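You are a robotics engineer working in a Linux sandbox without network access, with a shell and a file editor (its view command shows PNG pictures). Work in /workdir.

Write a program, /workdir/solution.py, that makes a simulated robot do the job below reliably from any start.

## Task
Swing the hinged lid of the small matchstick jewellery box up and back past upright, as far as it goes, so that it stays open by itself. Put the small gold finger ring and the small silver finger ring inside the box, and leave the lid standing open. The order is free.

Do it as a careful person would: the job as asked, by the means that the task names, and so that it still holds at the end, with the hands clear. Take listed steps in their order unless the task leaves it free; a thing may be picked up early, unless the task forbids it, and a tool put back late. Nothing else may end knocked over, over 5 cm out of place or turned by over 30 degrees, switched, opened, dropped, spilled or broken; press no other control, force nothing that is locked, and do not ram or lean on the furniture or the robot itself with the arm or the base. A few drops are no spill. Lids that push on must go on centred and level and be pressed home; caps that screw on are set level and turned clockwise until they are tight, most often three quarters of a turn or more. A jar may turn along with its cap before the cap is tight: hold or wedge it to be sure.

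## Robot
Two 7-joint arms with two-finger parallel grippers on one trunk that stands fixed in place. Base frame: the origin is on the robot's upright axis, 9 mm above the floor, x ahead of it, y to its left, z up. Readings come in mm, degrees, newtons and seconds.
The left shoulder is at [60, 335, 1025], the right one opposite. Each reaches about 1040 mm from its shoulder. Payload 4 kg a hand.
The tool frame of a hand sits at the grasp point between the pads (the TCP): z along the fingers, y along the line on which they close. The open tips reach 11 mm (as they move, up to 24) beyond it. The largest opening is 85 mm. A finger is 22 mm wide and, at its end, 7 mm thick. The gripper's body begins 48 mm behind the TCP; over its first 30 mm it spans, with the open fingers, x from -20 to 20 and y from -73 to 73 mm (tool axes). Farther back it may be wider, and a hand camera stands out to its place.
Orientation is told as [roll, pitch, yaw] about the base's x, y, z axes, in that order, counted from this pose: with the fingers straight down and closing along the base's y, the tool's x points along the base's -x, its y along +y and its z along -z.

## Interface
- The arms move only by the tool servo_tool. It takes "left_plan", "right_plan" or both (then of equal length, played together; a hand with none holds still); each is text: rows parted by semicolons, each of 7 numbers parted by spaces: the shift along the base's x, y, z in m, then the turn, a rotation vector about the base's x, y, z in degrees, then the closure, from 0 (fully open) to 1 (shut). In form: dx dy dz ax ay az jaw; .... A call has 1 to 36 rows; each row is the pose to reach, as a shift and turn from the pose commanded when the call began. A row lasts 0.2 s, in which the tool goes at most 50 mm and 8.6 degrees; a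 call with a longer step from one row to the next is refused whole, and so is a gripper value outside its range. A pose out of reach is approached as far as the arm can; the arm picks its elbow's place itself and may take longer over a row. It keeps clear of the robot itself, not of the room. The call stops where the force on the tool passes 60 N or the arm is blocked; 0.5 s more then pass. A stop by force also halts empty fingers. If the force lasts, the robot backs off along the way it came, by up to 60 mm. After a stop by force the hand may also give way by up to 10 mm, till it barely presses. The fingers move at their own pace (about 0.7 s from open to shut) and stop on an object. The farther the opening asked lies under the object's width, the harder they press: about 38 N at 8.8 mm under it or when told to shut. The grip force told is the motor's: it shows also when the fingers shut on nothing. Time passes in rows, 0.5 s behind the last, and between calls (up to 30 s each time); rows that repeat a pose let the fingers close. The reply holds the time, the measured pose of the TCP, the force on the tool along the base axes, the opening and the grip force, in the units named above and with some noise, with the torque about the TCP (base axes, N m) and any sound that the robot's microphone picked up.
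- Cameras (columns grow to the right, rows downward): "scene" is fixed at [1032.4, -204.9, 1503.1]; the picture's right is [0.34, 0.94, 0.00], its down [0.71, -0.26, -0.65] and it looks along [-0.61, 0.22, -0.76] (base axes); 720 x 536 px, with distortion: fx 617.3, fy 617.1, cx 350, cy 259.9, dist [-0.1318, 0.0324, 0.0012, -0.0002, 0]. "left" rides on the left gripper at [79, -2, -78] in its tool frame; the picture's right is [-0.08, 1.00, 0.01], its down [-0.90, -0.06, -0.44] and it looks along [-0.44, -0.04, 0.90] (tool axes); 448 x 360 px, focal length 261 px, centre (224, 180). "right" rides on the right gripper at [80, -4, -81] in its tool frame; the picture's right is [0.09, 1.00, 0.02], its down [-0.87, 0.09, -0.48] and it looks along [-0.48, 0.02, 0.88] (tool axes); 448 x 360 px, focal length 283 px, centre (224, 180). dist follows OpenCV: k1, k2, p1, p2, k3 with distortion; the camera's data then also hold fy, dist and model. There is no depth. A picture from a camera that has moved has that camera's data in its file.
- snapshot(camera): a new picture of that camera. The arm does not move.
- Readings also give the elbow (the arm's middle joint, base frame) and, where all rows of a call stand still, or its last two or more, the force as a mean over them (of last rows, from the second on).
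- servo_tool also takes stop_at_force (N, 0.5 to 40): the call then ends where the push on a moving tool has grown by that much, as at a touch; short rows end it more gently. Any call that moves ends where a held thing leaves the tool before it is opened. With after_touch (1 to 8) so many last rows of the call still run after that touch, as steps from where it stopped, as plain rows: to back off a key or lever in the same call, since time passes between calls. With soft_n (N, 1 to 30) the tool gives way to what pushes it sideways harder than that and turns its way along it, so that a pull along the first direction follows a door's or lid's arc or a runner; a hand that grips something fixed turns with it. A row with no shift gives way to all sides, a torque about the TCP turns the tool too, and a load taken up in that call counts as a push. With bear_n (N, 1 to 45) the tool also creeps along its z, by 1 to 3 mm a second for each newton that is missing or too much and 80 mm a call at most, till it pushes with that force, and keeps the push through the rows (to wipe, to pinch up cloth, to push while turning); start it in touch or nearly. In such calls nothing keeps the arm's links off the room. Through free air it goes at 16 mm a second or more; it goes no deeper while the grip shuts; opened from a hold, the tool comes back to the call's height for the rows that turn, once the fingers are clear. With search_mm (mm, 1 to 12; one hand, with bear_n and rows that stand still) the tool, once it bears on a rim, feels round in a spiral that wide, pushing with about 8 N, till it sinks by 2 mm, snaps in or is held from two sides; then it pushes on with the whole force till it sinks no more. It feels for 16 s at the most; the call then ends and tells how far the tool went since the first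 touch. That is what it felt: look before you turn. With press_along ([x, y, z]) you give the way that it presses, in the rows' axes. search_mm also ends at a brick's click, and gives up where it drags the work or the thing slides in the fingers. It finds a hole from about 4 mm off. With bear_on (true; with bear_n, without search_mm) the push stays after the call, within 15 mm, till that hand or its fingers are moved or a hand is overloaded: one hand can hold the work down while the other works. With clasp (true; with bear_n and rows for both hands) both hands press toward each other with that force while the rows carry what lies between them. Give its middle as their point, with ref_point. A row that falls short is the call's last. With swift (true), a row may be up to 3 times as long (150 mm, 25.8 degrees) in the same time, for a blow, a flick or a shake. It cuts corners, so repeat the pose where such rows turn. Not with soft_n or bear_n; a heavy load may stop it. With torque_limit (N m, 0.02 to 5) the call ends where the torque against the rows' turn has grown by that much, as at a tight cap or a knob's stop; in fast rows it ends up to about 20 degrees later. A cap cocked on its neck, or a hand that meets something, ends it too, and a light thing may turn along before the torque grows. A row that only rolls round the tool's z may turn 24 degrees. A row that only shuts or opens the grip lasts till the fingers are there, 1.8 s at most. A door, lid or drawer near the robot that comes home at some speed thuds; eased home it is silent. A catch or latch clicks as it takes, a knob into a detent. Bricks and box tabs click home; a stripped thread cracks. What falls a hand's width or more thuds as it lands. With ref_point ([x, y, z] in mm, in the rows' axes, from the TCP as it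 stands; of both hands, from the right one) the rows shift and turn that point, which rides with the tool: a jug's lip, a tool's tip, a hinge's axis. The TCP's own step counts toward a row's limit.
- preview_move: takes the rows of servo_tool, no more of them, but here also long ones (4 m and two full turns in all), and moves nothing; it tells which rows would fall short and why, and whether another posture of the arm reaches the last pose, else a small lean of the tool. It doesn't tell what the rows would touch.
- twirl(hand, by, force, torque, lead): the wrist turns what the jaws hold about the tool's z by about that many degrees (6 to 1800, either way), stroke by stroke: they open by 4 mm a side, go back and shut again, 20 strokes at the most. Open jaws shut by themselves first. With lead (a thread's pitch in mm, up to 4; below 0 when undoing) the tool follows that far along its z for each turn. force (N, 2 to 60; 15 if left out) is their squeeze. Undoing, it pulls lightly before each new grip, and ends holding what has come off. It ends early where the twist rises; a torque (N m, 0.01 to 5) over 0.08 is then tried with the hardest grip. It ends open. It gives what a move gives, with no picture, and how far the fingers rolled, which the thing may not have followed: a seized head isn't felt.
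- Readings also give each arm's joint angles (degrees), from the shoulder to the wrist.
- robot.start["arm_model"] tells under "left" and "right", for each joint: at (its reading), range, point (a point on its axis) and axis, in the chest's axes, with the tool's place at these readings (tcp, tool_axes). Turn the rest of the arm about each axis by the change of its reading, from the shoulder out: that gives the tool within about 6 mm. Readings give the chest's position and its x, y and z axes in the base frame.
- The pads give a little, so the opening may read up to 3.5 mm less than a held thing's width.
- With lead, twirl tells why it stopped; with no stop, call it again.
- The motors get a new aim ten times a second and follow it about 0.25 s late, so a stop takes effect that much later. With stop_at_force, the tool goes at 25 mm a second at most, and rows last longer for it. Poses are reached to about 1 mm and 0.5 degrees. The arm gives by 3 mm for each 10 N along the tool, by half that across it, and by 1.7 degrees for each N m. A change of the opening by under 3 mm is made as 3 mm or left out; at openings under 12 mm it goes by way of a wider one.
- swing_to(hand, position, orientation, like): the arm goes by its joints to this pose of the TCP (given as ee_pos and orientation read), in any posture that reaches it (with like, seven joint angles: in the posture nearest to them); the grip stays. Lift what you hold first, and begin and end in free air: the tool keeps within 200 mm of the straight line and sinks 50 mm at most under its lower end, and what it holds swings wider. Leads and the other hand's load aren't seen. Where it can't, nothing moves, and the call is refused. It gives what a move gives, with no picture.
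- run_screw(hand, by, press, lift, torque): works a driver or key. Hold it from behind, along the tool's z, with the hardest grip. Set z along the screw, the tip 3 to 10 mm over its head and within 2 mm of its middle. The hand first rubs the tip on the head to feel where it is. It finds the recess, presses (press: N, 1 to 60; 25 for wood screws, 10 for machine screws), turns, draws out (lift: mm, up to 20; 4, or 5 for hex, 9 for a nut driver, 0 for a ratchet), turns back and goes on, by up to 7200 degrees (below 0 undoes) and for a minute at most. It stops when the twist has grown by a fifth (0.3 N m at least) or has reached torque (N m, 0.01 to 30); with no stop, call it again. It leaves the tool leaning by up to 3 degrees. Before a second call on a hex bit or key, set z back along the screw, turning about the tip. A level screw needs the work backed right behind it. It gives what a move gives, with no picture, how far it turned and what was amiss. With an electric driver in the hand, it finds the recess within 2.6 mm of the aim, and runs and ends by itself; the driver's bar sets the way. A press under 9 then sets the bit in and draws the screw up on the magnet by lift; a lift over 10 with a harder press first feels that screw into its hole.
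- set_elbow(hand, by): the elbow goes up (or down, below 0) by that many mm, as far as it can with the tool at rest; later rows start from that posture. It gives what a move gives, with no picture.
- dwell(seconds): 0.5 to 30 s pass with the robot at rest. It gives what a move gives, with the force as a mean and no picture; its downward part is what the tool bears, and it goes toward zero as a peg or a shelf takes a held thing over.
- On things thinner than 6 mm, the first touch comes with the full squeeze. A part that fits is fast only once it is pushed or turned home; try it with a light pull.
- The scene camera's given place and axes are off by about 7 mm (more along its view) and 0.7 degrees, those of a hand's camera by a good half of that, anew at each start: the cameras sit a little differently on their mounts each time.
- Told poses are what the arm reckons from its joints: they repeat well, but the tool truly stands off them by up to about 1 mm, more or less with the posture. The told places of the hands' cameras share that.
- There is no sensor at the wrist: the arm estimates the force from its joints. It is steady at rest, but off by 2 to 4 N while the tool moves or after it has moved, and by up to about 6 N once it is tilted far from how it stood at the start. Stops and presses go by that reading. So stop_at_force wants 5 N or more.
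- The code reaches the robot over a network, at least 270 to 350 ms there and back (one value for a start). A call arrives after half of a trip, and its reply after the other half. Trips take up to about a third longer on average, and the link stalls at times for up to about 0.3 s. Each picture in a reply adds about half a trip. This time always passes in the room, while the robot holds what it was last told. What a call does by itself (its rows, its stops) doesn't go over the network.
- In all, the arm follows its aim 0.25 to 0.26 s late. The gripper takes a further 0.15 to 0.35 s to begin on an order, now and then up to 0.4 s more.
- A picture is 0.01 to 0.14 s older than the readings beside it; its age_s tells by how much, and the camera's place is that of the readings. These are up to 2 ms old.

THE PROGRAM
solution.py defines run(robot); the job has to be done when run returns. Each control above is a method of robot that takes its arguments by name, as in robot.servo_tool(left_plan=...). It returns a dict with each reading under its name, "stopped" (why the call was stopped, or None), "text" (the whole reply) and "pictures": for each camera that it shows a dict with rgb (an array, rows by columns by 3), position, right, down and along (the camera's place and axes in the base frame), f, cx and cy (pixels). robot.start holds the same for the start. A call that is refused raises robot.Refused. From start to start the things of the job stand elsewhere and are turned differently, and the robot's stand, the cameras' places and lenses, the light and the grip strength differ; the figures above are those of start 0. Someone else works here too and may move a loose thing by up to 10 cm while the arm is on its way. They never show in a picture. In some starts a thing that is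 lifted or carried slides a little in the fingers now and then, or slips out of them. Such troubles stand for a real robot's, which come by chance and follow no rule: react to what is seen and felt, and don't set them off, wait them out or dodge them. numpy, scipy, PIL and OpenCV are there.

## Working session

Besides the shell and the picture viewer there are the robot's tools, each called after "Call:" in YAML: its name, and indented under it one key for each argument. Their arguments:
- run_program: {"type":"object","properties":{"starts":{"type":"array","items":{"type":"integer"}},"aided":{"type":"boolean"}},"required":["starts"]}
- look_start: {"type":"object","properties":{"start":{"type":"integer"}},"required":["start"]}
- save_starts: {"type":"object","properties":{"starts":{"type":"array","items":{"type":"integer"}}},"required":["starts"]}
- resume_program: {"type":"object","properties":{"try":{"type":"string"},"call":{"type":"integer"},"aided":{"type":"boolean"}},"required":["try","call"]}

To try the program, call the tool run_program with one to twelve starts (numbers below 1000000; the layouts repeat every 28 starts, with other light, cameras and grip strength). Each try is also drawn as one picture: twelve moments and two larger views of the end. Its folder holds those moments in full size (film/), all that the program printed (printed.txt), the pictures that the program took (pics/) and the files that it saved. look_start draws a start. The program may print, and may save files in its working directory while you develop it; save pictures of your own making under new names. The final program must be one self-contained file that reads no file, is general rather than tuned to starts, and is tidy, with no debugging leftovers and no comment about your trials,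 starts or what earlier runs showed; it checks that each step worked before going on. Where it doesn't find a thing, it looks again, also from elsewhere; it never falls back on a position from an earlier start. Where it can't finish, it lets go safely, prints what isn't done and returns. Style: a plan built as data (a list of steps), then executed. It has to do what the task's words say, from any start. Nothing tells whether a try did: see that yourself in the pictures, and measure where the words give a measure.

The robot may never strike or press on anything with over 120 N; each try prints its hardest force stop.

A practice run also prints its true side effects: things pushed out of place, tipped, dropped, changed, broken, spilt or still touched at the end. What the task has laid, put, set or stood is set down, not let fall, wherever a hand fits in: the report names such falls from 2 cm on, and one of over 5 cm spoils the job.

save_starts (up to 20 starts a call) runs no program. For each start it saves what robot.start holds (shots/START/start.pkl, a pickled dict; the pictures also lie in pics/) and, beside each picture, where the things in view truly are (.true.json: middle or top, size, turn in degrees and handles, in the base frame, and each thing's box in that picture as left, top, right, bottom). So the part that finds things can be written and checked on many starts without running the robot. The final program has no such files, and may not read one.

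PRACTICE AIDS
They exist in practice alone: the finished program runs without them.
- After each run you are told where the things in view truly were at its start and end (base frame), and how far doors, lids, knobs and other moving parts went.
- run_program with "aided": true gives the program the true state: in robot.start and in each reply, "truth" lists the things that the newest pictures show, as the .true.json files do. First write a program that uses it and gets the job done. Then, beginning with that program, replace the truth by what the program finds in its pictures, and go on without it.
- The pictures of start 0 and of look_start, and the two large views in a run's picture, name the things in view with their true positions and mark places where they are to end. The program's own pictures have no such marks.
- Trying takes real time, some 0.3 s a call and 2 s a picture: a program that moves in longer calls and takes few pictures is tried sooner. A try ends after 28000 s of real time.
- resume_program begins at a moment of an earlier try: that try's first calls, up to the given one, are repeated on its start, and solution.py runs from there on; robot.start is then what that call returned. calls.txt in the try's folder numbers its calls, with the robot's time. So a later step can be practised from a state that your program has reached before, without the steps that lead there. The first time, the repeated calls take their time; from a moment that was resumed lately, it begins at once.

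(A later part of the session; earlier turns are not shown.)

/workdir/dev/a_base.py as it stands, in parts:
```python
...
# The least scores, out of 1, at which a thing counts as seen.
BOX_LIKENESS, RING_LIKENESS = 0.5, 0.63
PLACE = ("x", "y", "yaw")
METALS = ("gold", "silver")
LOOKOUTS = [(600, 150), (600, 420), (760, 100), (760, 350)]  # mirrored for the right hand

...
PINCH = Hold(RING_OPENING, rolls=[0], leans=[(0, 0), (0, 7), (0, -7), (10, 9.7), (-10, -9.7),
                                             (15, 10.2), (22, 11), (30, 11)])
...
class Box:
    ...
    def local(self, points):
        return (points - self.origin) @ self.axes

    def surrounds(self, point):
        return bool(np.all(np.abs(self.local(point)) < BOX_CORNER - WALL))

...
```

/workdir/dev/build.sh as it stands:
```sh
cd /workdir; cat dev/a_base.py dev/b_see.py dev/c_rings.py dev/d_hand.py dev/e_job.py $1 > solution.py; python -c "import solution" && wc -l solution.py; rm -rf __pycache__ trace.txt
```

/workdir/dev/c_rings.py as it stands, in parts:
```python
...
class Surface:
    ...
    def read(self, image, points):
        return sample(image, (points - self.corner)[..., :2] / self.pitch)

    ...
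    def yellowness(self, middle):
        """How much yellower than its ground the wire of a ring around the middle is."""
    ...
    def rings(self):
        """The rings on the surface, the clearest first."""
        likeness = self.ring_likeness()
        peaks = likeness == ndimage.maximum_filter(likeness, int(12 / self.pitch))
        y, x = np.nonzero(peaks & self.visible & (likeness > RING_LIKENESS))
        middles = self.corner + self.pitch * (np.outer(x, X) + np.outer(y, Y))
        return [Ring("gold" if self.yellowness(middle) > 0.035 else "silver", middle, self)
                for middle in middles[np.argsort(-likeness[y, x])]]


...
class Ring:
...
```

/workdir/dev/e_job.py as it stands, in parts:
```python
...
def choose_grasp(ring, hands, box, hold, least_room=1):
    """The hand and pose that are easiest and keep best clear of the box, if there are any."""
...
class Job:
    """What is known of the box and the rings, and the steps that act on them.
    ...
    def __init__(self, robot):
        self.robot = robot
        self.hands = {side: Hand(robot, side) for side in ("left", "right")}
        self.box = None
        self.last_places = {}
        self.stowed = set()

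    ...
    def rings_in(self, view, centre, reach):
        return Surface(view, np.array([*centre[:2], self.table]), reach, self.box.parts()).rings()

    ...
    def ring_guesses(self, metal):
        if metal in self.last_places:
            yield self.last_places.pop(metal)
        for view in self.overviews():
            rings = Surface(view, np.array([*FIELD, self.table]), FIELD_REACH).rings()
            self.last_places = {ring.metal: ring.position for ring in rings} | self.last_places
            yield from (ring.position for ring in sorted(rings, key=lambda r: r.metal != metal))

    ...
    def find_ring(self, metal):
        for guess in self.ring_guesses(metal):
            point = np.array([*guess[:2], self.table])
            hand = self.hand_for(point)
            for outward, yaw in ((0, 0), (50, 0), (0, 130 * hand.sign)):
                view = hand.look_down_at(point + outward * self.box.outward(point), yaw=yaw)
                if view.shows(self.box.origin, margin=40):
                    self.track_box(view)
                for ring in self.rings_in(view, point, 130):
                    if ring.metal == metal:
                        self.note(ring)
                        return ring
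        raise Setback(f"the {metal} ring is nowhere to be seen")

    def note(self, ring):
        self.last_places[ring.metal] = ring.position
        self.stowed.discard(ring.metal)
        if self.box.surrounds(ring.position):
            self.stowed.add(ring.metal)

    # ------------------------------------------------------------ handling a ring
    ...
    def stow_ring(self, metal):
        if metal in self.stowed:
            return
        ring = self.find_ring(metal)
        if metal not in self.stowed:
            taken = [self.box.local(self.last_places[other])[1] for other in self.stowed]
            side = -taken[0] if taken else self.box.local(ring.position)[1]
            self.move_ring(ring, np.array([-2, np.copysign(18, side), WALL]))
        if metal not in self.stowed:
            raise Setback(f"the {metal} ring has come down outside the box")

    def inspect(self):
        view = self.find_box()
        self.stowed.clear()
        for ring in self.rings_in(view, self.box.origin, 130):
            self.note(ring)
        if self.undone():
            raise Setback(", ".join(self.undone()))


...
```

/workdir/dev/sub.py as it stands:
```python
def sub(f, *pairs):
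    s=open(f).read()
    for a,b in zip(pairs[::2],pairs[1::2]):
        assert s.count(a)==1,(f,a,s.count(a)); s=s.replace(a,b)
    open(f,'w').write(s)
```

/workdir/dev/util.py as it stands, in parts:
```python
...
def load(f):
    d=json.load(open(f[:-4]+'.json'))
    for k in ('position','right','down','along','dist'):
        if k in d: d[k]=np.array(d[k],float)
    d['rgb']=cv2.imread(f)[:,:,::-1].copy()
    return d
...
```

Call:
run_program:
  starts: [32,84,85,86,87,89,91,92,94,95,96,97]

```text
start 32: the program ran to its end; ended at 229 s after 121 calls; force stops 0; side effects: none; picture: runs/023_start32/film.png
truly, at the start (base frame, mm): jewellery box lid middle [686.0, -46.0, 796.0], turned to -0.0 degrees (shut 0.0, open 110.0); gold ring middle [546.0, 16.0, 752.0], turned -20.0 degrees; jewellery box top [688.0, -46.0, 755.0], turned -91.0 degrees; silver ring middle [625.0, -426.0, 752.0], turned -75.0 degrees; bangle middle [663.0, 255.0, 753.0], turned -91.0 degrees; matchstick jewellery box middle [688.0, -46.0, 772.0], turned -91.0 degrees
truly, at the end (base frame, mm): jewellery box lid middle [747.0, -48.0, 829.0], turned to 110.0 degrees (shut 0.0, open 110.0); gold ring middle [692.0, -27.0, 756.0], turned -20.0 degrees; jewellery box top [693.0, -45.0, 755.0], turned -93.0 degrees; silver ring middle [689.0, -63.0, 756.0], turned -39.0 degrees; bangle middle [663.0, 255.0, 753.0], turned -91.0 degrees; matchstick jewellery box middle [693.0, -45.0, 772.0], turned -93.0 degrees
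truly, parts that move: jewellery box lid turns from 0 (shut) to 110 (open) degrees: -0 at the start, -0 to 110 on the way, 110 at the end; tweezer leg turns from 0 (shut) to 4 (open) degrees: -0 at the start, -0 to -0 on the way, -0 at the end
Setback while trying to put the silver ring in the box: the right hand stopped: stopped in row 7 (right hand): the held thing left the tool; the commanded pose is now the measured one
Done: the lid stands open and both rings lie in the box.

start 84: the program ran to its end; ended at 179 s after 103 calls; force stops 0; side effects: none; picture: runs/023_start84/film.png
truly, at the start (base frame, mm): jewellery box lid middle [679.0, -89.0, 810.0], turned to -0.0 degrees (shut 0.0, open 110.0); gold ring middle [573.0, 271.0, 766.0], turned 57.0 degrees; silver ring middle [681.0, -198.0, 766.0], turned -70.0 degrees; matchstick jewellery box middle [681.0, -89.0, 785.0], turned -96.0 degrees; bangle middle [680.0, 213.0, 766.0], turned -96.0 degrees
truly, at the end (base frame, mm): jewellery box lid middle [735.0, -95.0, 842.0], turned to 110.0 degrees (shut 0.0, open 110.0); gold ring middle [682.0, -70.0, 770.0], turned 29.0 degrees; jewellery box top [682.0, -88.0, 768.0], turned -97.0 degrees; silver ring middle [679.0, -107.0, 770.0], turned -1.0 degrees; bangle middle [680.0, 213.0, 766.0], turned -96.0 degrees; matchstick jewellery box middle [682.0, -88.0, 785.0], turned -97.0 degrees
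truly, parts that move: jewellery box lid turns from 0 (shut) to 110 (open) degrees: -0 at the start, -0 to 110 on the way, 110 at the end; tweezer leg turns from 0 (shut) to 4 (open) degrees: -0 at the start, -0 to -0 on the way, -0 at the end
Done: the lid stands open and both rings lie in the box.

start 85: the program ran to its end; ended at 199 s after 107 calls; force stops 0; side effects: none; picture: runs/023_start85/film.png
truly, at the start (base frame, mm): jewellery box lid middle [675.0, 18.0, 796.0], turned to -0.0 degrees (shut 0.0, open 110.0); gold ring middle [745.0, 330.0, 752.0], turned -105.0 degrees; silver ring middle [575.0, -45.0, 752.0], turned 28.0 degrees; matchstick jewellery box middle [676.0, 18.0, 772.0], turned -92.0 degrees; bangle middle [658.0, 319.0, 753.0], turned -92.0 degrees
truly, at the end (base frame, mm): jewellery box lid middle [732.0, 16.0, 829.0], turned to 110.0 degrees (shut 0.0, open 110.0); gold ring middle [676.0, 35.0, 756.0], turned -136.0 degrees; jewellery box top [678.0, 17.0, 755.0], turned -91.0 degrees; silver ring middle [675.0, -2.0, 756.0], turned 31.0 degrees; bangle middle [658.0, 319.0, 753.0], turned -92.0 degrees
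truly, parts that move: jewellery box lid turns from 0 (shut) to 110 (open) degrees: -0 at the start, -0 to 110 on the way, 110 at the end
Done: the lid stands open and both rings lie in the box.

start 86: the program ran to its end; ended at 263 s after 136 calls; force stops 0; side effects: none; picture: runs/023_start86/film.png
truly, at the start (base frame, mm): jewellery box lid middle [698.0, -90.0, 803.0], turned to -0.0 degrees (shut 0.0, open 110.0); gold ring middle [619.0, 226.0, 759.0], turned 17.0 degrees; jewellery box top [700.0, -90.0, 761.0], turned -97.0 degrees; silver ring middle [568.0, -368.0, 759.0], turned -141.0 degrees
truly, at the end (base frame, mm): jewellery box lid middle [757.0, -94.0, 835.0], turned to 110.0 degrees (shut 0.0, open 110.0); gold ring middle [705.0, -68.0, 763.0], turned -7.0 degrees; jewellery box top [703.0, -87.0, 761.0], turned -97.0 degrees; silver ring middle [700.0, -106.0, 763.0], turned -115.0 degrees; bangle middle [706.0, 212.0, 759.0], turned -97.0 degrees; matchstick jewellery box middle [703.0, -87.0, 778.0], turned -97.0 degrees
truly, parts that move: jewellery box lid turns from 0 (shut) to 110 (open) degrees: -0 at the start, -0 to 110 on the way, 110 at the end; tweezer leg turns from 0 (shut) to 4 (open) degrees: -0 at the start, -0 to -0 on the way, -0 at the end
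Setback while trying to open the lid: the right hand stopped: stopped in row 8 (right hand): the held thing left the tool; the commanded pose is now the measured one
Done: the lid stands open and both rings lie in the box.

start 87: the program ran to its end; ended at 188 s after 109 calls; force stops 0; side effects: none; picture: runs/023_start87/film.png
truly, at the start (base frame, mm): jewellery box lid middle [696.0, 56.0, 807.0], turned to -0.0 degrees (shut 0.0, open 110.0); gold ring middle [738.0, 289.0, 763.0], turned 82.0 degrees; silver ring middle [671.0, -236.0, 763.0], turned -41.0 degrees
truly, at the end (base frame, mm): jewellery box lid middle [751.0, 61.0, 840.0], turned to 110.0 degrees (shut 0.0, open 110.0); gold ring middle [695.0, 73.0, 767.0], turned 62.0 degrees; jewellery box top [698.0, 55.0, 766.0], turned -84.0 degrees; silver ring middle [699.0, 36.0, 767.0], turned -24.0 degrees; bangle middle [644.0, 353.0, 764.0], turned -85.0 degrees; matchstick jewellery box middle [698.0, 55.0, 783.0], turned -84.0 degrees
truly, parts that move: jewellery box lid turns from 0 (shut) to 110 (open) degrees: -0 at the start, -0 to 110 on the way, 110 at the end; tweezer leg turns from 0 (shut) to 4 (open) degrees: -0 at the start, -0 to -0 on the way, -0 at the end
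Done: the lid stands open and both rings lie in the box.

start 89: the program ran to its end; ended at 231 s after 126 calls; force stops 0; side effects: none; picture: runs/023_start89/film.png
truly, at the start (base frame, mm): jewellery box lid middle [695.0, 41.0, 807.0], turned to -0.0 degrees (shut 0.0, open 110.0); gold ring middle [655.0, 257.0, 763.0], turned 171.0 degrees; jewellery box top [697.0, 41.0, 765.0], turned -90.0 degrees; silver ring middle [772.0, -85.0, 763.0], turned -89.0 degrees; bangle middle [667.0, 341.0, 764.0], turned -90.0 degrees; matchstick jewellery box middle [697.0, 41.0, 783.0], turned -90.0 degrees; match middle [783.0, 429.0, 763.0], turned -33.0 degrees
truly, at the end (base frame, mm): jewellery box lid middle [752.0, 41.0, 840.0], turned to 110.0 degrees (shut 0.0, open 110.0); gold ring middle [694.0, 56.0, 767.0], turned 147.0 degrees; jewellery box top [698.0, 40.0, 765.0], turned -89.0 degrees; silver ring middle [696.0, 22.0, 767.0], turned -65.0 degrees; bangle middle [667.0, 341.0, 764.0], turned -90.0 degrees; matchstick jewellery box middle [698.0, 40.0, 783.0], turned -89.0 degrees
truly, parts that move: jewellery box lid turns from 0 (shut) to 110 (open) degrees: -0 at the start, -0 to 110 on the way, 110 at the end
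Setback while trying to put the gold ring in the box: the left hand stopped: stopped in row 13 (left hand): the held thing left the tool; the commanded pose is now the measured one
Done: the lid stands open and both rings lie in the box.

start 91: the program ran to its end; ended at 193 s after 107 calls; force stops 0; side effects: none; picture: runs/023_start91/film.png
truly, at the start (base frame, mm): jewellery box lid middle [681.0, 65.0, 810.0], turned to -0.0 degrees (shut 0.0, open 110.0); gold ring middle [578.0, 183.0, 766.0], turned -41.0 degrees; jewellery box top [683.0, 65.0, 769.0], turned -84.0 degrees; silver ring middle [612.0, -296.0, 766.0], turned 48.0 degrees; bangle middle [622.0, 360.0, 767.0], turned -84.0 degrees
truly, at the end (base frame, mm): jewellery box lid middle [737.0, 71.0, 843.0], turned to 110.0 degrees (shut 0.0, open 110.0); gold ring middle [678.0, 82.0, 770.0], turned -48.0 degrees; jewellery box top [684.0, 64.0, 769.0], turned -83.0 degrees; silver ring middle [684.0, 46.0, 770.0], turned 79.0 degrees; bangle middle [622.0, 360.0, 767.0], turned -84.0 degrees; matchstick jewellery box middle [684.0, 64.0, 786.0], turned -83.0 degrees
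truly, parts that move: jewellery box lid turns from 0 (shut) to 110 (open) degrees: -0 at the start, -0 to 110 on the way, 110 at the end; tweezer leg turns from 0 (shut) to 4 (open) degrees: -0 at the start, -0 to -0 on the way, -0 at the end
Done: the lid stands open and both rings lie in the box.

start 92: the program ran to its end; ended at 190 s after 107 calls; force stops 0; side effects: none; picture: runs/023_start92/film.png
truly, at the start (base frame, mm): jewellery box lid middle [694.0, 91.0, 799.0], turned to -0.0 degrees (shut 0.0, open 110.0); gold ring middle [740.0, 277.0, 755.0], turned 50.0 degrees; jewellery box top [695.0, 91.0, 757.0], turned -84.0 degrees; silver ring middle [653.0, -150.0, 755.0], turned -61.0 degrees; bangle middle [636.0, 387.0, 756.0], turned -84.0 degrees; matchstick jewellery box middle [695.0, 91.0, 775.0], turned -84.0 degrees; match middle [753.0, 455.0, 755.0], turned -85.0 degrees
truly, at the end (base frame, mm): jewellery box lid middle [752.0, 98.0, 832.0], turned to 110.0 degrees (shut 0.0, open 110.0); gold ring middle [695.0, 109.0, 759.0], turned 39.0 degrees; jewellery box top [699.0, 91.0, 757.0], turned -82.0 degrees; silver ring middle [700.0, 73.0, 759.0], turned -33.0 degrees; bangle middle [636.0, 387.0, 756.0], turned -84.0 degrees; matchstick jewellery box middle [699.0, 91.0, 775.0], turned -82.0 degrees
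truly, parts that move: jewellery box lid turns from 0 (shut) to 110 (open) degrees: -0 at the start, -0 to 110 on the way, 110 at the end; tweezer leg turns from 0 (shut) to 4 (open) degrees: -0 at the start, -0 to -0 on the way, -0 at the end
Done: the lid stands open and both rings lie in the box.

start 94: the program ran to its end; ended at 204 s after 109 calls; force stops 0; side effects: none; picture: runs/023_start94/film.png
truly, at the start (base frame, mm): jewellery box lid middle [700.0, 70.0, 805.0], turned to -0.0 degrees (shut 0.0, open 110.0); gold ring middle [569.0, 278.0, 761.0], turned -74.0 degrees; silver ring middle [762.0, -254.0, 761.0], turned 67.0 degrees; bangle middle [658.0, 368.0, 761.0], turned -87.0 degrees; matchstick jewellery box middle [701.0, 70.0, 780.0], turned -87.0 degrees
truly, at the end (base frame, mm): jewellery box lid middle [757.0, 72.0, 837.0], turned to 110.0 degrees (shut 0.0, open 110.0); gold ring middle [700.0, 86.0, 765.0], turned -95.0 degrees; jewellery box top [704.0, 68.0, 763.0], turned -86.0 degrees; silver ring middle [704.0, 50.0, 765.0], turned 94.0 degrees; bangle middle [658.0, 368.0, 761.0], turned -87.0 degrees; matchstick jewellery box middle [704.0, 68.0, 780.0], turned -86.0 degrees
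truly, parts that move: jewellery box lid turns from 0 (shut) to 110 (open) degrees: -0 at the start, -0 to 110 on the way, 110 at the end; spray bottle trigger turns from 0 (shut) to 20 (open) degrees: -0 at the start, -0 to -0 on the way, -0 at the end
Done: the lid stands open and both rings lie in the box.

start 95: the program ran to its end; ended at 201 s after 109 calls; force stops 0; side effects: none; picture: runs/023_start95/film.png
truly, at the start (base frame, mm): jewellery box lid middle [694.0, 64.0, 797.0], turned to -0.0 degrees (shut 0.0, open 110.0); gold ring middle [587.0, 297.0, 753.0], turned 142.0 degrees; jewellery box top [696.0, 64.0, 756.0], turned -86.0 degrees; silver ring middle [664.0, -166.0, 754.0], turned 131.0 degrees; matchstick jewellery box middle [696.0, 64.0, 773.0], turned -86.0 degrees; bangle middle [644.0, 361.0, 754.0], turned -86.0 degrees
truly, at the end (base frame, mm): jewellery box lid middle [750.0, 68.0, 830.0], turned to 110.0 degrees (shut 0.0, open 110.0); gold ring middle [693.0, 81.0, 757.0], turned 119.0 degrees; jewellery box top [697.0, 63.0, 756.0], turned -84.0 degrees; silver ring middle [697.0, 45.0, 758.0], turned 150.0 degrees; bangle middle [644.0, 361.0, 754.0], turned -86.0 degrees; matchstick jewellery box middle [697.0, 63.0, 773.0], turned -84.0 degrees
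truly, parts that move: jewellery box lid turns from 0 (shut) to 110 (open) degrees: -0 at the start, -0 to 110 on the way, 110 at the end
Done: the lid stands open and both rings lie in the box.

start 96: the program ran to its end; ended at 197 s after 108 calls; force stops 0; side effects: none; picture: runs/023_start96/film.png
truly, at the start (base frame, mm): jewellery box lid middle [698.0, 23.0, 806.0], turned to -0.0 degrees (shut 0.0, open 110.0); gold ring middle [723.0, 421.0, 762.0], turned 41.0 degrees; silver ring middle [717.0, -114.0, 763.0], turned 29.0 degrees; matchstick jewellery box middle [700.0, 23.0, 782.0], turned -87.0 degrees; bangle middle [656.0, 321.0, 763.0], turned -87.0 degrees
truly, at the end (base frame, mm): jewellery box lid middle [754.0, 25.0, 839.0], turned to 110.0 degrees (shut 0.0, open 110.0); gold ring middle [697.0, 40.0, 766.0], turned 5.0 degrees; jewellery box top [700.0, 22.0, 765.0], turned -86.0 degrees; silver ring middle [699.0, 4.0, 767.0], turned 40.0 degrees; bangle middle [656.0, 321.0, 763.0], turned -87.0 degrees
truly, parts that move: jewellery box lid turns from 0 (shut) to 110 (open) degrees: -0 at the start, -0 to 110 on the way, 110 at the end
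Done: the lid stands open and both rings lie in the box.

start 97: the program ran to its end; ended at 195 s after 107 calls; force stops 0; side effects: none; picture: runs/023_start97/film.png
truly, at the start (base frame, mm): jewellery box lid middle [682.0, 65.0, 799.0], turned to -0.0 degrees (shut 0.0, open 110.0); gold ring middle [580.0, 273.0, 755.0], turned -33.0 degrees; jewellery box top [684.0, 65.0, 757.0], turned -84.0 degrees; silver ring middle [595.0, -155.0, 755.0], turned 162.0 degrees; bangle middle [621.0, 360.0, 756.0], turned -84.0 degrees; matchstick jewellery box middle [684.0, 65.0, 775.0], turned -84.0 degrees
truly, at the end (base frame, mm): jewellery box lid middle [738.0, 72.0, 832.0], turned to 110.0 degrees (shut 0.0, open 110.0); gold ring middle [681.0, 83.0, 759.0], turned -53.0 degrees; jewellery box top [684.0, 65.0, 757.0], turned -83.0 degrees; silver ring middle [685.0, 47.0, 759.0], turned -177.0 degrees; bangle middle [621.0, 360.0, 756.0], turned -84.0 degrees; matchstick jewellery box middle [684.0, 65.0, 775.0], turned -83.0 degrees
truly, parts that move: jewellery box lid turns from 0 (shut) to 110 (open) degrees: -0 at the start, -0 to 110 on the way, 110 at the end; tweezer leg turns from 0 (shut) to 4 (open) degrees: -0 at the start, -0 to -0 on the way, -0 at the end
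Done: the lid stands open and both rings lie in the box.
```

```bash
cd /workdir && T=runs/023_start86/trace.txt; grep -n "open_lid\|measure_lid" $T | grep -v "snap\|park\|withdraw" | cut -c1-175 | head -24; echo; grep -h "fit " runs/02[23]_*/trace.txt | awk '{print $2, $NF}' | sort -k1,1 -k2,2n | awk '{c[$1]++; if(c[$1]<=6) o[$1]=o[$1]" "$2} END{for(k in c) print k, c[k], o[k]}'; grep -h "  cal " runs/02[23]_*/trace.txt | awk '{print $NF}' | sort -n | head -3; python - <<'EOF'
import re,glob,numpy as np
R=[]
for f in glob.glob('runs/02[123]_*/trace.txt'):
    prev=''
    for l in open(f):
        if ' snap ' in l: prev=l.split()[2]+' '+l.split()[3][:25]
        for m in re.finditer(r"\('(\w+)', array\(\[([^\]]*)\]\), ([\d.]+), (-?[\d.]+)\)",l): R.append((m[1],float(m[3]),float(m[4]),f[5:16],prev,m[2]))
print(len(R))
for r in sorted(R,key=lambda r:r[1])[:8]: print(r)
for r in sorted(R,key=lambda r:abs(r[2]-0.035))[:8]: print(r)
EOF
for f in runs/023_*/trace.txt; do grep "grip<open_lid" $f | head -1 | sed -E 's/.*\] ([0-9.]+) \[.*/\1/' | tr '\n' ' '; done
```

```text
41:33 47.3 servo r [713.  -89.1 935.6] [ 0 -3  0] 85.2 [ 15  64 -32  25  30  92 152] [0.2 0.  0.6] look_down_at<open_lid  
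44:35 50.4 servo l [681.5  50.3 941.3] [-58  32  30] 30.0 [-24  64 -52  80 -29  36 154] [ 0.  -1.9 -0.9] open_lid  
45:36 53.8 servo r [ 592.9 -103.4  915.2] [  0 -43  11] 32.4 [ 21  28 -12 117 110  19  57] [ 2.7 -0.6  0.6] open_lid  
46:37 56.4 servo r [650.9 -91.  852.4] [  0 -43  11] 32.4 [ 17  41 -15 109 122  22  50] [ 0.9 -0.8  1.9] open_lid  
50:   fit open_lid 3 (699.0 -89.2 758.4 yaw -6.8 lid 0.0) 0.86
51:40 58.9 servo r [652.1 -92.  850.3] [  0 -43  11] 32.4 [ 16  42 -16 108 122  23  50] [ 1.4 -0.5  1.7] open_lid  
52:41 60.9 servo r [666.8 -87.7 833.8] [  0 -43  11] 32.4 [ 16  45 -16 106 124  23  50] [ 0.7 -0.8  0.2] open_lid  
53:42 62.6 servo r [667.  -88.5 834.6] [  0 -43  11] 12.8 [ 16  45 -16 106 124  23  50] [ 0.9 -0.3 -0.2] grip<open_lid  
54:43 65.0 servo r [676.4 -88.8 849.4] [  5 -31   8] 8.8 [ 46  47  39  94 116 -27  39] [ 0.4  0.1 -0.8] open_lid stopped in row 8 (right hand): the held thing left the tool; [
80:63 111.5 servo r [712.7 -87.8 934.4] [ 0 -3  0] 85.2 [ 15  64 -32  25  30  92 152] [ 0.8 -1.5  0.6] look_down_at<open_lid  
83:65 115.0 servo l [678.6  52.6 940.1] [-59  32  31] 30.4 [-25  63 -53  81 -30  35 155] [-0.5 -1.1  2.8] open_lid  
84:66 118.4 servo r [ 592.7 -101.4  915.3] [  0 -43  13] 31.6 [ 21  28 -12 117 114  19  55] [ 1.2 -0.7 -0.3] open_lid  
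85:67 121.1 servo r [650.2 -89.3 851.1] [  0 -43  12] 31.6 [ 16  41 -16 109 125  22  49] [0.9 1.1 0.8] open_lid  
89:   fit open_lid 3 (698.3 -86.6 758.4 yaw -5.9 lid 0.0) 0.86
90:70 123.4 servo r [651.  -88.9 850.2] [  0 -43  12] 31.6 [ 16  42 -16 109 125  22  49] [0.9 1.1 0.6] open_lid  
91:71 125.4 servo r [665.8 -86.2 832.8] [  0 -43  12] 31.6 [ 16  45 -16 106 126  23  48] [0.  0.1 0.7] open_lid  
92:72 127.5 servo r [665.7 -86.  833.3] [  0 -43  12] 12.8 [ 16  45 -16 106 126  23  48] [0.  0.1 0.8] grip<open_lid  
93:73 132.5 servo r [701.  -90.6 870.4] [11 -6  7] 12.8 [ 33  59  44  55 130 -75  14] [ 0.5 -0.9 -0.2] open_lid  
95:   fit measure_lid 1 (702.5 -88.8 758.4 yaw -6.7 lid 33.7) 0.80
96:75 134.5 servo l [686.7   1.5 868.1] [-62  23  25] 30.4 [-22  76 -60  78 -13  26 159] [-0.4  1.9  0. ] open_lid  
97:76 136.4 servo l [696.1 -37.7 847.4] [-62  23  25] 30.4 [-17  79 -60  74 -12  24 158] [-0.5  1.9  1.7] open_lid  
98:77 138.0 servo r [702.4 -92.2 870.4] [11 -6  7] 27.6 [ 32  59  44  55 130 -75  14] [ 1.  -2.4 -1.6] grip<open_lid  
99:78 139.3 servo r [699.1 -95.6 900.8] [11 -6  7] 27.6 [ 32  57  45  54 131 -78  13] [ 1.4 -0.7 -0.8] open_lid  
100:79 141.2 servo r [ 609.  -245.3  969.7] [  0 -12   0] 27.6 [ 43  37  58  85 144 -64  19] [1.5 0.4 1.3] open_lid  

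open_lid 18  0.72 0.78 0.80 0.80 0.80 0.82
<genexpr> 47  0.53 0.66 0.71 0.72 0.74 0.75
track_box 143  0.65 0.70 0.72 0.73 0.74 0.74
measure_lid 34  0.65 0.67 0.69 0.69 0.69 0.69
0.8958333333333334
0.9322916666666666
0.9322916666666666
380
('silver', 0.65, -0.014, '022_start62', 'right look_down_at<find_ring<fr', '735.8, -24.2, 759.8')
('gold', 0.66, 0.169, '021_start40', 'left look_down_at<find_ring<_r', '774.5,  84.8, 768.6')
('gold', 0.66, 0.125, '021_start40', 'left look_down_at<find_ring<_r', '774.1,  85.4, 768.6')
('gold', 0.66, 0.135, '021_start40', 'left look_down_at<find_ring<_r', '774.3,  85.6, 768.6')
('gold', 0.67, 0.041, '023_start87', 'scene overviews<ring_guesses<fi', '747.6, 267.6, 763.6')
('silver', 0.67, -0.019, '022_start60', 'right pick_up<move_ring<free_ri', '756.3, -24.2, 759.1')
('gold', 0.68, 0.178, '021_start41', 'left look_down_at<find_ring<_r', '755.8, 133.2, 754.1')
('silver', 0.68, -0.016, '022_start60', 'right pick_up<move_ring<free_ri', '757.4, -24.1, 757.4')
('gold', 0.78, 0.039, '022_start62', 'left look_down_at<find_ring<fr', '735.2, -19.8, 762.1')
('silver', 0.87, 0.03, '023_start89', 'right pick_up<move_ring<free_ri', '771.8, -84.7, 761.7')
('gold', 0.67, 0.041, '023_start87', 'scene overviews<ring_guesses<fi', '747.6, 267.6, 763.6')
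('silver', 0.91, 0.028, '023_start89', 'right look_down_at<find_ring<st', ' 705.4, -133.6,  761. ')
('silver', 0.88, 0.028, '023_start89', 'right pick_up<move_ring<stow_ri', ' 704.5, -134. ,  761. ')
('silver', 0.87, 0.026, '022_start59', 'right look_down_at<find_ring<fr', ' 671.2, -234.8,  766.2')
('silver', 0.87, 0.025, '022_start59', 'right pick_up<move_ring<stow_ri', ' 669.9, -235.1,  767. ')
('silver', 0.9, 0.025, '023_start89', 'right look_down_at<find_ring<mo', ' 705.8, -134.2,  762.1')
12.8 12.9 12.9 12.8 12.8 12.9 12.8 12.9 12.8 12.9 12.8 12.7 
```

View /workdir/runs/023_start86/film.png

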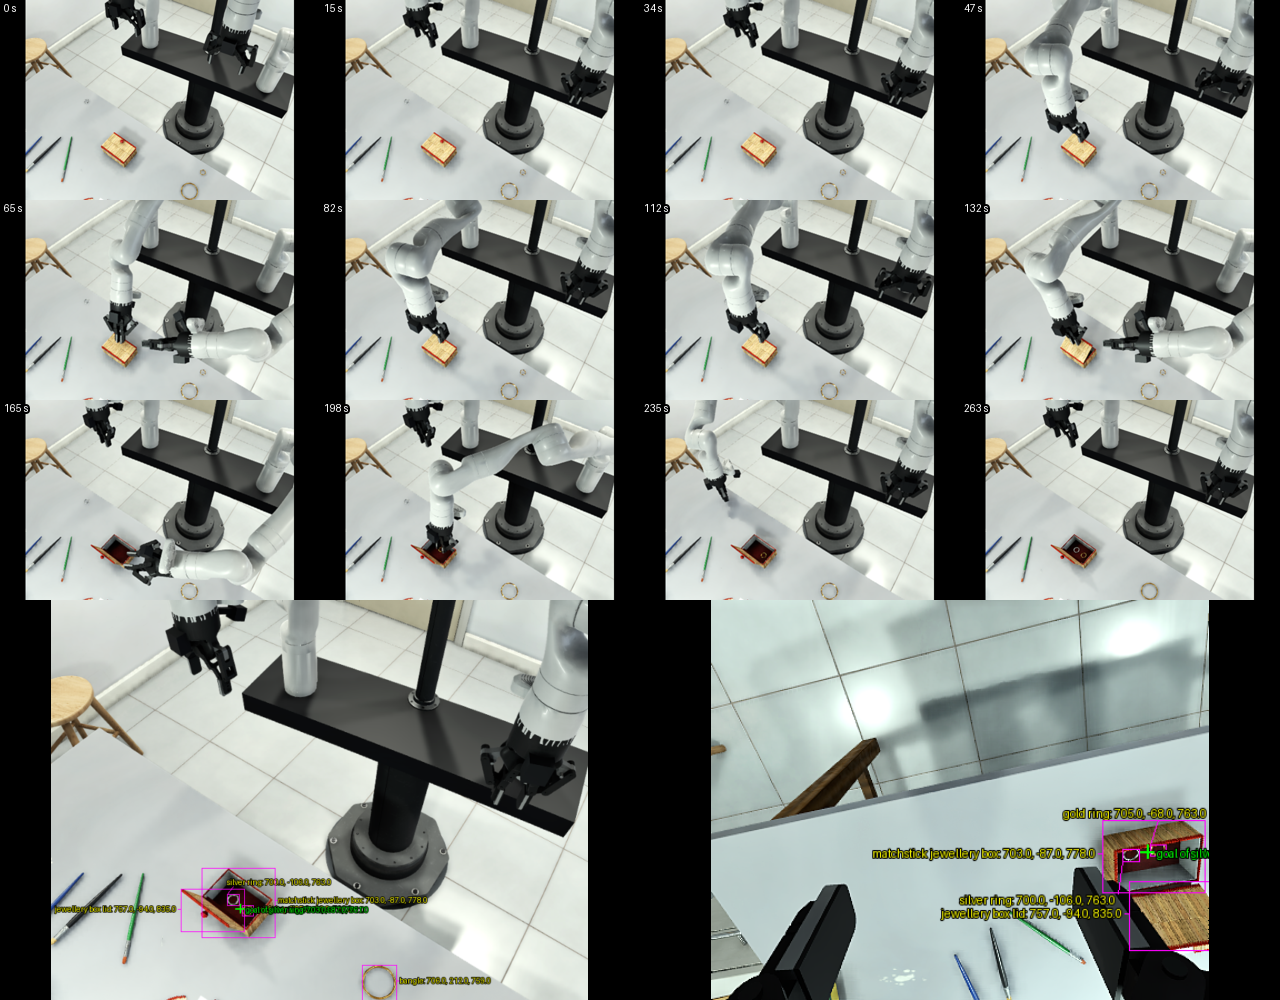

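```bash
cd /workdir && ls runs/023_start86; python - <<'EOF'
import re,glob,numpy as np,json
Y={'gold':[], 'silver':[]}
for d in sorted(glob.glob('runs/023_*')+glob.glob('runs/014_*')):
    s=int(d.split('start')[1]); t=json.load(open(f'shots/{s%28}/pics/000_scene.true.json'))
    t=t if isinstance(t,list) else t.get('things',t); t=dict(t.items() if isinstance(t,dict) else [(x['name'],x) for x in t])
    prev=''; o={}
    for l in open(d+'/trace.txt'):
        if ' snap ' in l: prev=l.split()[3]
        for m in re.finditer(r"\('(\w+)', array\(\[([^\]]*)\]\)",l):
            if prev.startswith('pick_up'): o.setdefault(m[1],[]).append(int(np.linalg.norm(np.array(eval(m[2]))[:2]-t[m[1]+' ring']['centre'][:2])))
    print(s,o,end='; ')
EOF
python - <<'EOF'
import re,glob,numpy as np
for f in sorted(glob.glob('runs/02[123]_*/trace.txt')):
    prev='';R={}
    for l in open(f):
        if ' snap ' in l: prev=l.split()[3]
        for m in re.finditer(r"\('(\w+)', array\(\[([^\]]*)\]\), ([\d.]+), (-?[\d.]+)\)",l):
            if prev.startswith('look'): R.setdefault(m[1],[]).append(float(m[4]))
    print(f[14:16],min(R['gold']),max(R.get('silver',[0])),end=' | ')
EOF
```

```text
calls.txt
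film
film.png
pics
printed.txt
shots.pkl
solution.py
trace.txt
29 {'gold': [1], 'silver': [1, 0]}; 30 {'gold': [0], 'silver': [0]}; 31 {'gold': [0], 'silver': [0]}; 32 {'gold': [0], 'silver': [0, 125]}; 33 {'silver': [3, 2, 92], 'gold': [0]}; 34 {'gold': [2, 1, 126], 'silver': [1]}; 35 {'gold': [2], 'silver': [1]}; 36 {'gold': [0], 'silver': [1]}; 37 {'gold': [1], 'silver': [1]}; 38 {'gold': [0], 'silver': [1]}; 39 {'gold': [1], 'silver': [0]}; 6 {'gold': [2, 1, 100], 'silver': [2]}; 32 {'gold': [0], 'silver': [0, 77]}; 84 {'gold': [1], 'silver': [1]}; 85 {'gold': [0], 'silver': [0]}; 86 {'gold': [2, 1], 'silver': [0]}; 87 {'gold': [1], 'silver': [1, 1]}; 89 {'silver': [0, 83], 'gold': [0]}; 91 {'gold': [1], 'silver': [0]}; 92 {'gold': [0], 'silver': [2]}; 94 {'gold': [0], 'silver': [3, 2]}; 95 {'gold': [0], 'silver': [1, 0]}; 96 {'gold': [0], 'silver': [0]}; 97 {'gold': [0], 'silver': [1]}; 40 0.125 0.01 | 41 0.115 0.002 | 9/ 0.082 -0.0 | 57 0.1 0.01 | 59 0.125 0.026 | 60 0.117 0.007 | 62 0.039 0.024 | 68 0.12 0.005 | 32 0.145 0.008 | 84 0.139 0.002 | 85 0.09 0.007 | 86 0.119 0.007 | 87 0.146 0.018 | 89 0.115 0.028 | 91 0.139 0.022 | 92 0.093 0.008 | 94 0.175 0.019 | 95 0.12 -0.002 | 96 0.151 0.012 | 97 0.111 0.01 | 
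```

```bash
cd /workdir && cat > /tmp/ed.py <<'EOF'
exec(open('dev/sub.py').read())
sub('dev/a_base.py',
'BOX_LIKENESS, RING_LIKENESS = 0.5, 0.63','BOX_LIKENESS, RING_LIKENESS = 0.54, 0.63',
'''METALS = ("gold", "silver")
''','''# How yellow a ring of each metal may look; the ranges overlap, as silver mirrors its surroundings.
METALS = {"gold": (0.035, np.inf), "silver": (-np.inf, 0.065)}
''')
sub('dev/c_rings.py',
'''        """The rings on the surface, the clearest first."""
''','''        """The rings on the surface, once for each metal that they may be of, the surest first."""
''',
'''        return [Ring("gold" if self.yellowness(middle) > 0.035 else "silver", middle, self)
                for middle in middles[np.argsort(-likeness[y, x])]]
''',
'''        readings = [[Ring(metal, middle, self) for metal, (least, most) in METALS.items()
                     if least < self.yellowness(middle) < most]
                    for middle in middles[np.argsort(-likeness[y, x])]]
        return [ring for reading in sorted(readings, key=len) for ring in reading]
''')
sub('dev/e_job.py',
'''{ring.metal: ring.position for ring in rings} | self.last_places''','''{r.metal: r.position for r in reversed(rings)} | self.last_places''',
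'''                for ring in self.rings_in(view, point, 130):
                    if ring.metal == metal:
                        self.note(ring)
                        return ring
''','''                rings = self.note_rings(view, point)
                if metal in rings:
                    return rings[metal]
''',
'''    def note(self, ring):
        self.last_places[ring.metal] = ring.position
        self.stowed.discard(ring.metal)
        if self.box.surrounds(ring.position):
            self.stowed.add(ring.metal)
''','''    def note_rings(self, view, centre):
        """Notes where the rings around the centre lie, and gives them by their metals."""
        rings = {ring.metal: ring for ring in reversed(self.rings_in(view, centre, 130))}
        for metal, ring in rings.items():
            self.last_places[metal] = ring.position
            self.stowed.pop(metal, None)
            if self.box.surrounds(ring.position):
                self.stowed[metal] = self.box.local(ring.position)
        return rings
''',
'''        self.stowed = set()''','''        self.stowed = {}  # by metal: where in the box the ring was seen''',
'''            taken = [self.box.local(self.last_places[other])[1] for other in self.stowed]
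''','''            taken = [y for _, y, _ in self.stowed.values()]
''',
'''        for ring in self.rings_in(view, self.box.origin, 130):
            self.note(ring)
''','''        self.note_rings(view, self.box.origin)
''')
EOF
python /tmp/ed.py; cat > dev/x7.py <<'EOF'

_done = set()
def _rng(job, k): return np.random.default_rng(int(abs(job.robot.start['left_ee_pos'][0]) * 10) + k)
def _shift(job, k):
    g = _rng(job, k); a = g.uniform(0, 6.28); return g.uniform(50, 100) * np.array([np.cos(a), np.sin(a), 0]), g.uniform(-20, 20)
_tb = Job.track_box
def _t(self, view):
    r = _tb(self, view)
    if sys._getframe(1).f_code.co_name == 'open_lid' and 'box' not in _done:
        _done.add('box'); d, w = _shift(self, 1); print('belief box', d, round(w))
        self.box = replace(self.box, x=self.box.x + min(d[0], 30), y=self.box.y + d[1], yaw=self.box.yaw + w)
    return r
Job.track_box = _t
_pu = Job.pick_up
def _pk(self, ring):
    if ring.metal not in _done:
        _done.add(ring.metal)
        for k in range(len(ring.metal) * 10, 99):
            d, _ = _shift(self, k); r = replace(ring, position=ring.position + d)
            if choose_grasp(r, self.hands.values(), self.box, PINCH, 15): break
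        print('belief ring', d); ring = r; self.last_places[ring.metal] = ring.position
    return _pu(self, ring)
Job.pick_up = _pk
EOF
sh dev/build.sh "dev/z_log.py dev/x7.py"
```

```text
1221 solution.py
```

Call:
run_program:
  starts: [112,114,115,119,122,125]

```text
start 112: the program ran to its end; ended at 303 s after 160 calls; force stops 0; side effects: none; picture: runs/024_start112/film.png
truly, at the start (base frame, mm): jewellery box lid middle [679.0, -89.0, 807.0], turned to -0.0 degrees (shut 0.0, open 110.0); gold ring middle [573.0, 271.0, 763.0], turned 57.0 degrees; silver ring middle [681.0, -198.0, 763.0], turned -70.0 degrees; bangle middle [680.0, 213.0, 763.0], turned -96.0 degrees; matchstick jewellery box middle [681.0, -89.0, 782.0], turned -96.0 degrees; match middle [795.0, 331.0, 763.0], turned 67.0 degrees; match middle [828.0, 255.0, 763.0], turned -73.0 degrees; match middle [850.0, 236.0, 763.0], turned -62.0 degrees; match middle [830.0, 347.0, 763.0], turned 118.0 degrees
truly, at the end (base frame, mm): jewellery box lid middle [734.0, -95.0, 840.0], turned to 110.0 degrees (shut 0.0, open 110.0); gold ring middle [681.0, -70.0, 767.0], turned 29.0 degrees; jewellery box top [681.0, -88.0, 765.0], turned -97.0 degrees; silver ring middle [678.0, -106.0, 767.0], turned -1.0 degrees; bangle middle [680.0, 213.0, 763.0], turned -96.0 degrees; matchstick jewellery box middle [681.0, -88.0, 782.0], turned -97.0 degrees
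truly, parts that move: jewellery box lid turns from 0 (shut) to 110 (open) degrees: -0 at the start, -0 to 110 on the way, 110 at the end; tweezer leg turns from 0 (shut) to 4 (open) degrees: -0 at the start, -0 to -0 on the way, -0 at the end
belief box [63.7 23.1  0. ] 12
Setback while trying to open the lid: the box has been moved
belief ring [-28.1  74.9   0. ]
Setback while trying to put the gold ring in the box: the gold ring is no longer where it was
belief ring [-56.5 -66.7   0. ]
Setback while trying to put the silver ring in the box: the silver ring is no longer where it was
Done: the lid stands open and both rings lie in the box.

start 114: the program ran to its end; ended at 278 s after 158 calls; force stops 0; side effects: none; picture: runs/024_start114/film.png
truly, at the start (base frame, mm): jewellery box lid middle [698.0, -90.0, 814.0], turned to -0.0 degrees (shut 0.0, open 110.0); gold ring middle [619.0, 226.0, 770.0], turned 17.0 degrees; jewellery box top [700.0, -90.0, 773.0], turned -97.0 degrees; silver ring middle [568.0, -368.0, 770.0], turned -141.0 degrees; matchstick jewellery box middle [700.0, -90.0, 790.0], turned -97.0 degrees; bangle middle [706.0, 212.0, 771.0], turned -97.0 degrees
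truly, at the end (base frame, mm): jewellery box lid middle [753.0, -97.0, 847.0], turned to 110.0 degrees (shut 0.0, open 110.0); gold ring middle [701.0, -71.0, 774.0], turned -7.0 degrees; jewellery box top [700.0, -90.0, 773.0], turned -97.0 degrees; silver ring middle [696.0, -108.0, 774.0], turned -115.0 degrees; bangle middle [706.0, 212.0, 771.0], turned -97.0 degrees; matchstick jewellery box middle [700.0, -90.0, 790.0], turned -97.0 degrees
truly, parts that move: jewellery box lid turns from 0 (shut) to 110 (open) degrees: -0 at the start, -0 to 110 on the way, 110 at the end; tweezer leg turns from 0 (shut) to 4 (open) degrees: -0 at the start, -0 to -0 on the way, -0 at the end
belief box [90.4  1.7  0. ] 1
Setback while trying to open the lid: the box has been moved
belief ring [-52.1  23.9   0. ]
Setback while trying to put the gold ring in the box: the gold ring is no longer where it was
belief ring [58.8 51.4  0. ]
Setback while trying to put the silver ring in the box: the silver ring is no longer where it was
Done: the lid stands open and both rings lie in the box.

start 115: the program ran to its end; ended at 278 s after 154 calls; force stops 0; side effects: none; picture: runs/024_start115/film.png
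truly, at the start (base frame, mm): jewellery box lid middle [696.0, 56.0, 800.0], turned to -0.0 degrees (shut 0.0, open 110.0); gold ring middle [738.0, 289.0, 756.0], turned 82.0 degrees; jewellery box top [697.0, 56.0, 759.0], turned -85.0 degrees; silver ring middle [671.0, -236.0, 757.0], turned -41.0 degrees; bangle middle [643.0, 353.0, 757.0], turned -85.0 degrees; matchstick jewellery box middle [697.0, 56.0, 776.0], turned -85.0 degrees
truly, at the end (base frame, mm): jewellery box lid middle [753.0, 61.0, 833.0], turned to 110.0 degrees (shut 0.0, open 110.0); gold ring middle [696.0, 74.0, 760.0], turned 72.0 degrees; jewellery box top [700.0, 55.0, 759.0], turned -84.0 degrees; silver ring middle [700.0, 37.0, 761.0], turned -15.0 degrees; bangle middle [643.0, 353.0, 757.0], turned -85.0 degrees; matchstick jewellery box middle [700.0, 55.0, 776.0], turned -84.0 degrees
truly, parts that move: jewellery box lid turns from 0 (shut) to 110 (open) degrees: -0 at the start, -0 to 110 on the way, 110 at the end; tweezer leg turns from 0 (shut) to 4 (open) degrees: -0 at the start, -0 to -0 on the way, -0 at the end
belief box [ 8.  95.2  0. ] 16
Setback while trying to open the lid: the right hand stopped: out of reach
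belief ring [-45.5 -53.    0. ]
Setback while trying to put the gold ring in the box: the gold ring is no longer where it was
belief ring [-75.6  47.1   0. ]
Setback while trying to put the silver ring in the box: the silver ring is no longer where it was
Done: the lid stands open and both rings lie in the box.

start 119: the program ran to its end; ended at 297 s after 162 calls; force stops 0; side effects: none; picture: runs/024_start119/film.png
truly, at the start (base frame, mm): jewellery box lid middle [681.0, 64.0, 813.0], turned to -0.0 degrees (shut 0.0, open 110.0); gold ring middle [578.0, 183.0, 769.0], turned -41.0 degrees; silver ring middle [612.0, -296.0, 769.0], turned 48.0 degrees; matchstick jewellery box middle [683.0, 64.0, 789.0], turned -84.0 degrees; bangle middle [622.0, 360.0, 770.0], turned -84.0 degrees
truly, at the end (base frame, mm): jewellery box lid middle [737.0, 70.0, 846.0], turned to 110.0 degrees (shut 0.0, open 110.0); gold ring middle [680.0, 81.0, 773.0], turned -47.0 degrees; jewellery box top [684.0, 63.0, 772.0], turned -83.0 degrees; silver ring middle [685.0, 44.0, 773.0], turned 80.0 degrees; bangle middle [622.0, 360.0, 770.0], turned -84.0 degrees; matchstick jewellery box middle [684.0, 63.0, 789.0], turned -83.0 degrees
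truly, parts that move: jewellery box lid turns from 0 (shut) to 110 (open) degrees: -0 at the start, -0 to 110 on the way, 110 at the end; spray bottle trigger turns from 0 (shut) to 20 (open) degrees: -0 at the start, -0 to -0 on the way, -0 at the end; tweezer leg turns from 0 (shut) to 4 (open) degrees: -0 at the start, -0 to -0 on the way, -0 at the end
belief box [-52.7   8.2   0. ] -15
Setback while trying to open the lid: the box has been moved
belief ring [56.   7.6  0. ]
Setback while trying to put the gold ring in the box: the gold ring is no longer where it was
belief ring [72.7 -0.3  0. ]
Setback while trying to put the silver ring in the box: the silver ring is no longer where it was
Done: the lid stands open and both rings lie in the box.

start 122: the program ran to its end; ended at 297 s after 162 calls; force stops 0; side effects: none; picture: runs/024_start122/film.png
truly, at the start (base frame, mm): jewellery box lid middle [700.0, 70.0, 797.0], turned to -0.0 degrees (shut 0.0, open 110.0); gold ring middle [568.0, 278.0, 753.0], turned -74.0 degrees; silver ring middle [762.0, -254.0, 753.0], turned 67.0 degrees; bangle middle [657.0, 368.0, 754.0], turned -87.0 degrees; matchstick jewellery box middle [701.0, 70.0, 773.0], turned -87.0 degrees
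truly, at the end (base frame, mm): jewellery box lid middle [755.0, 72.0, 830.0], turned to 110.0 degrees (shut 0.0, open 110.0); gold ring middle [699.0, 87.0, 757.0], turned -95.0 degrees; jewellery box top [702.0, 69.0, 756.0], turned -86.0 degrees; silver ring middle [701.0, 51.0, 757.0], turned 94.0 degrees; bangle middle [657.0, 368.0, 754.0], turned -87.0 degrees; matchstick jewellery box middle [702.0, 69.0, 773.0], turned -86.0 degrees
truly, parts that move: jewellery box lid turns from 0 (shut) to 110 (open) degrees: -0 at the start, -0 to 110 on the way, 110 at the end; tweezer leg turns from 0 (shut) to 4 (open) degrees: -0 at the start, -0 to -0 on the way, -0 at the end; green matchbox tray slides from 0 (shut) to 40 (open) mm: 0 at the start, 0 to 0 on the way, 0 at the end
belief box [ 36.6 -73.5   0. ] 17
Setback while trying to open the lid: the box has been moved
belief ring [31.1 73.9  0. ]
Setback while trying to put the gold ring in the box: the gold ring is no longer where it was
belief ring [74.8 25.2  0. ]
Setback while trying to put the silver ring in the box: the silver ring is no longer where it was
Done: the lid stands open and both rings lie in the box.

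start 125: the program ran to its end; ended at 294 s after 162 calls; force stops 0; side effects: none; picture: runs/024_start125/film.png
truly, at the start (base frame, mm): jewellery box lid middle [682.0, 65.0, 798.0], turned to -0.0 degrees (shut 0.0, open 110.0); gold ring middle [580.0, 273.0, 754.0], turned -33.0 degrees; silver ring middle [595.0, -155.0, 754.0], turned 162.0 degrees; bangle middle [621.0, 360.0, 755.0], turned -84.0 degrees; matchstick jewellery box middle [684.0, 65.0, 774.0], turned -84.0 degrees; match middle [749.0, 441.0, 754.0], turned -20.0 degrees
truly, at the end (base frame, mm): jewellery box lid middle [738.0, 72.0, 831.0], turned to 110.0 degrees (shut 0.0, open 110.0); gold ring middle [680.0, 82.0, 758.0], turned -49.0 degrees; jewellery box top [685.0, 65.0, 757.0], turned -82.0 degrees; silver ring middle [687.0, 46.0, 758.0], turned -176.0 degrees; bangle middle [621.0, 360.0, 755.0], turned -84.0 degrees; matchstick jewellery box middle [685.0, 65.0, 774.0], turned -82.0 degrees
truly, parts that move: jewellery box lid turns from 0 (shut) to 110 (open) degrees: -0 at the start, -0 to 110 on the way, 110 at the end; tweezer leg turns from 0 (shut) to 4 (open) degrees: -0 at the start, -0 to -0 on the way, -0 at the end; blue matchbox tray slides from 0 (shut) to 40 (open) mm: 0 at the start, 0 to 0 on the way, 0 at the end; green matchbox tray slides from 0 (shut) to 40 (open) mm: 0 at the start, 0 to 0 on the way, 0 at the end
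belief box [-26.4  42.8   0. ] -6
Setback while trying to open the lid: the box has been moved
belief ring [-31.5  87.5   0. ]
Setback while trying to put the gold ring in the box: the gold ring is no longer where it was
belief ring [ 63.3 -19.2   0. ]
Setback while trying to put the silver ring in the box: the silver ring is no longer where it was
Done: the lid stands open and both rings lie in the box.
```

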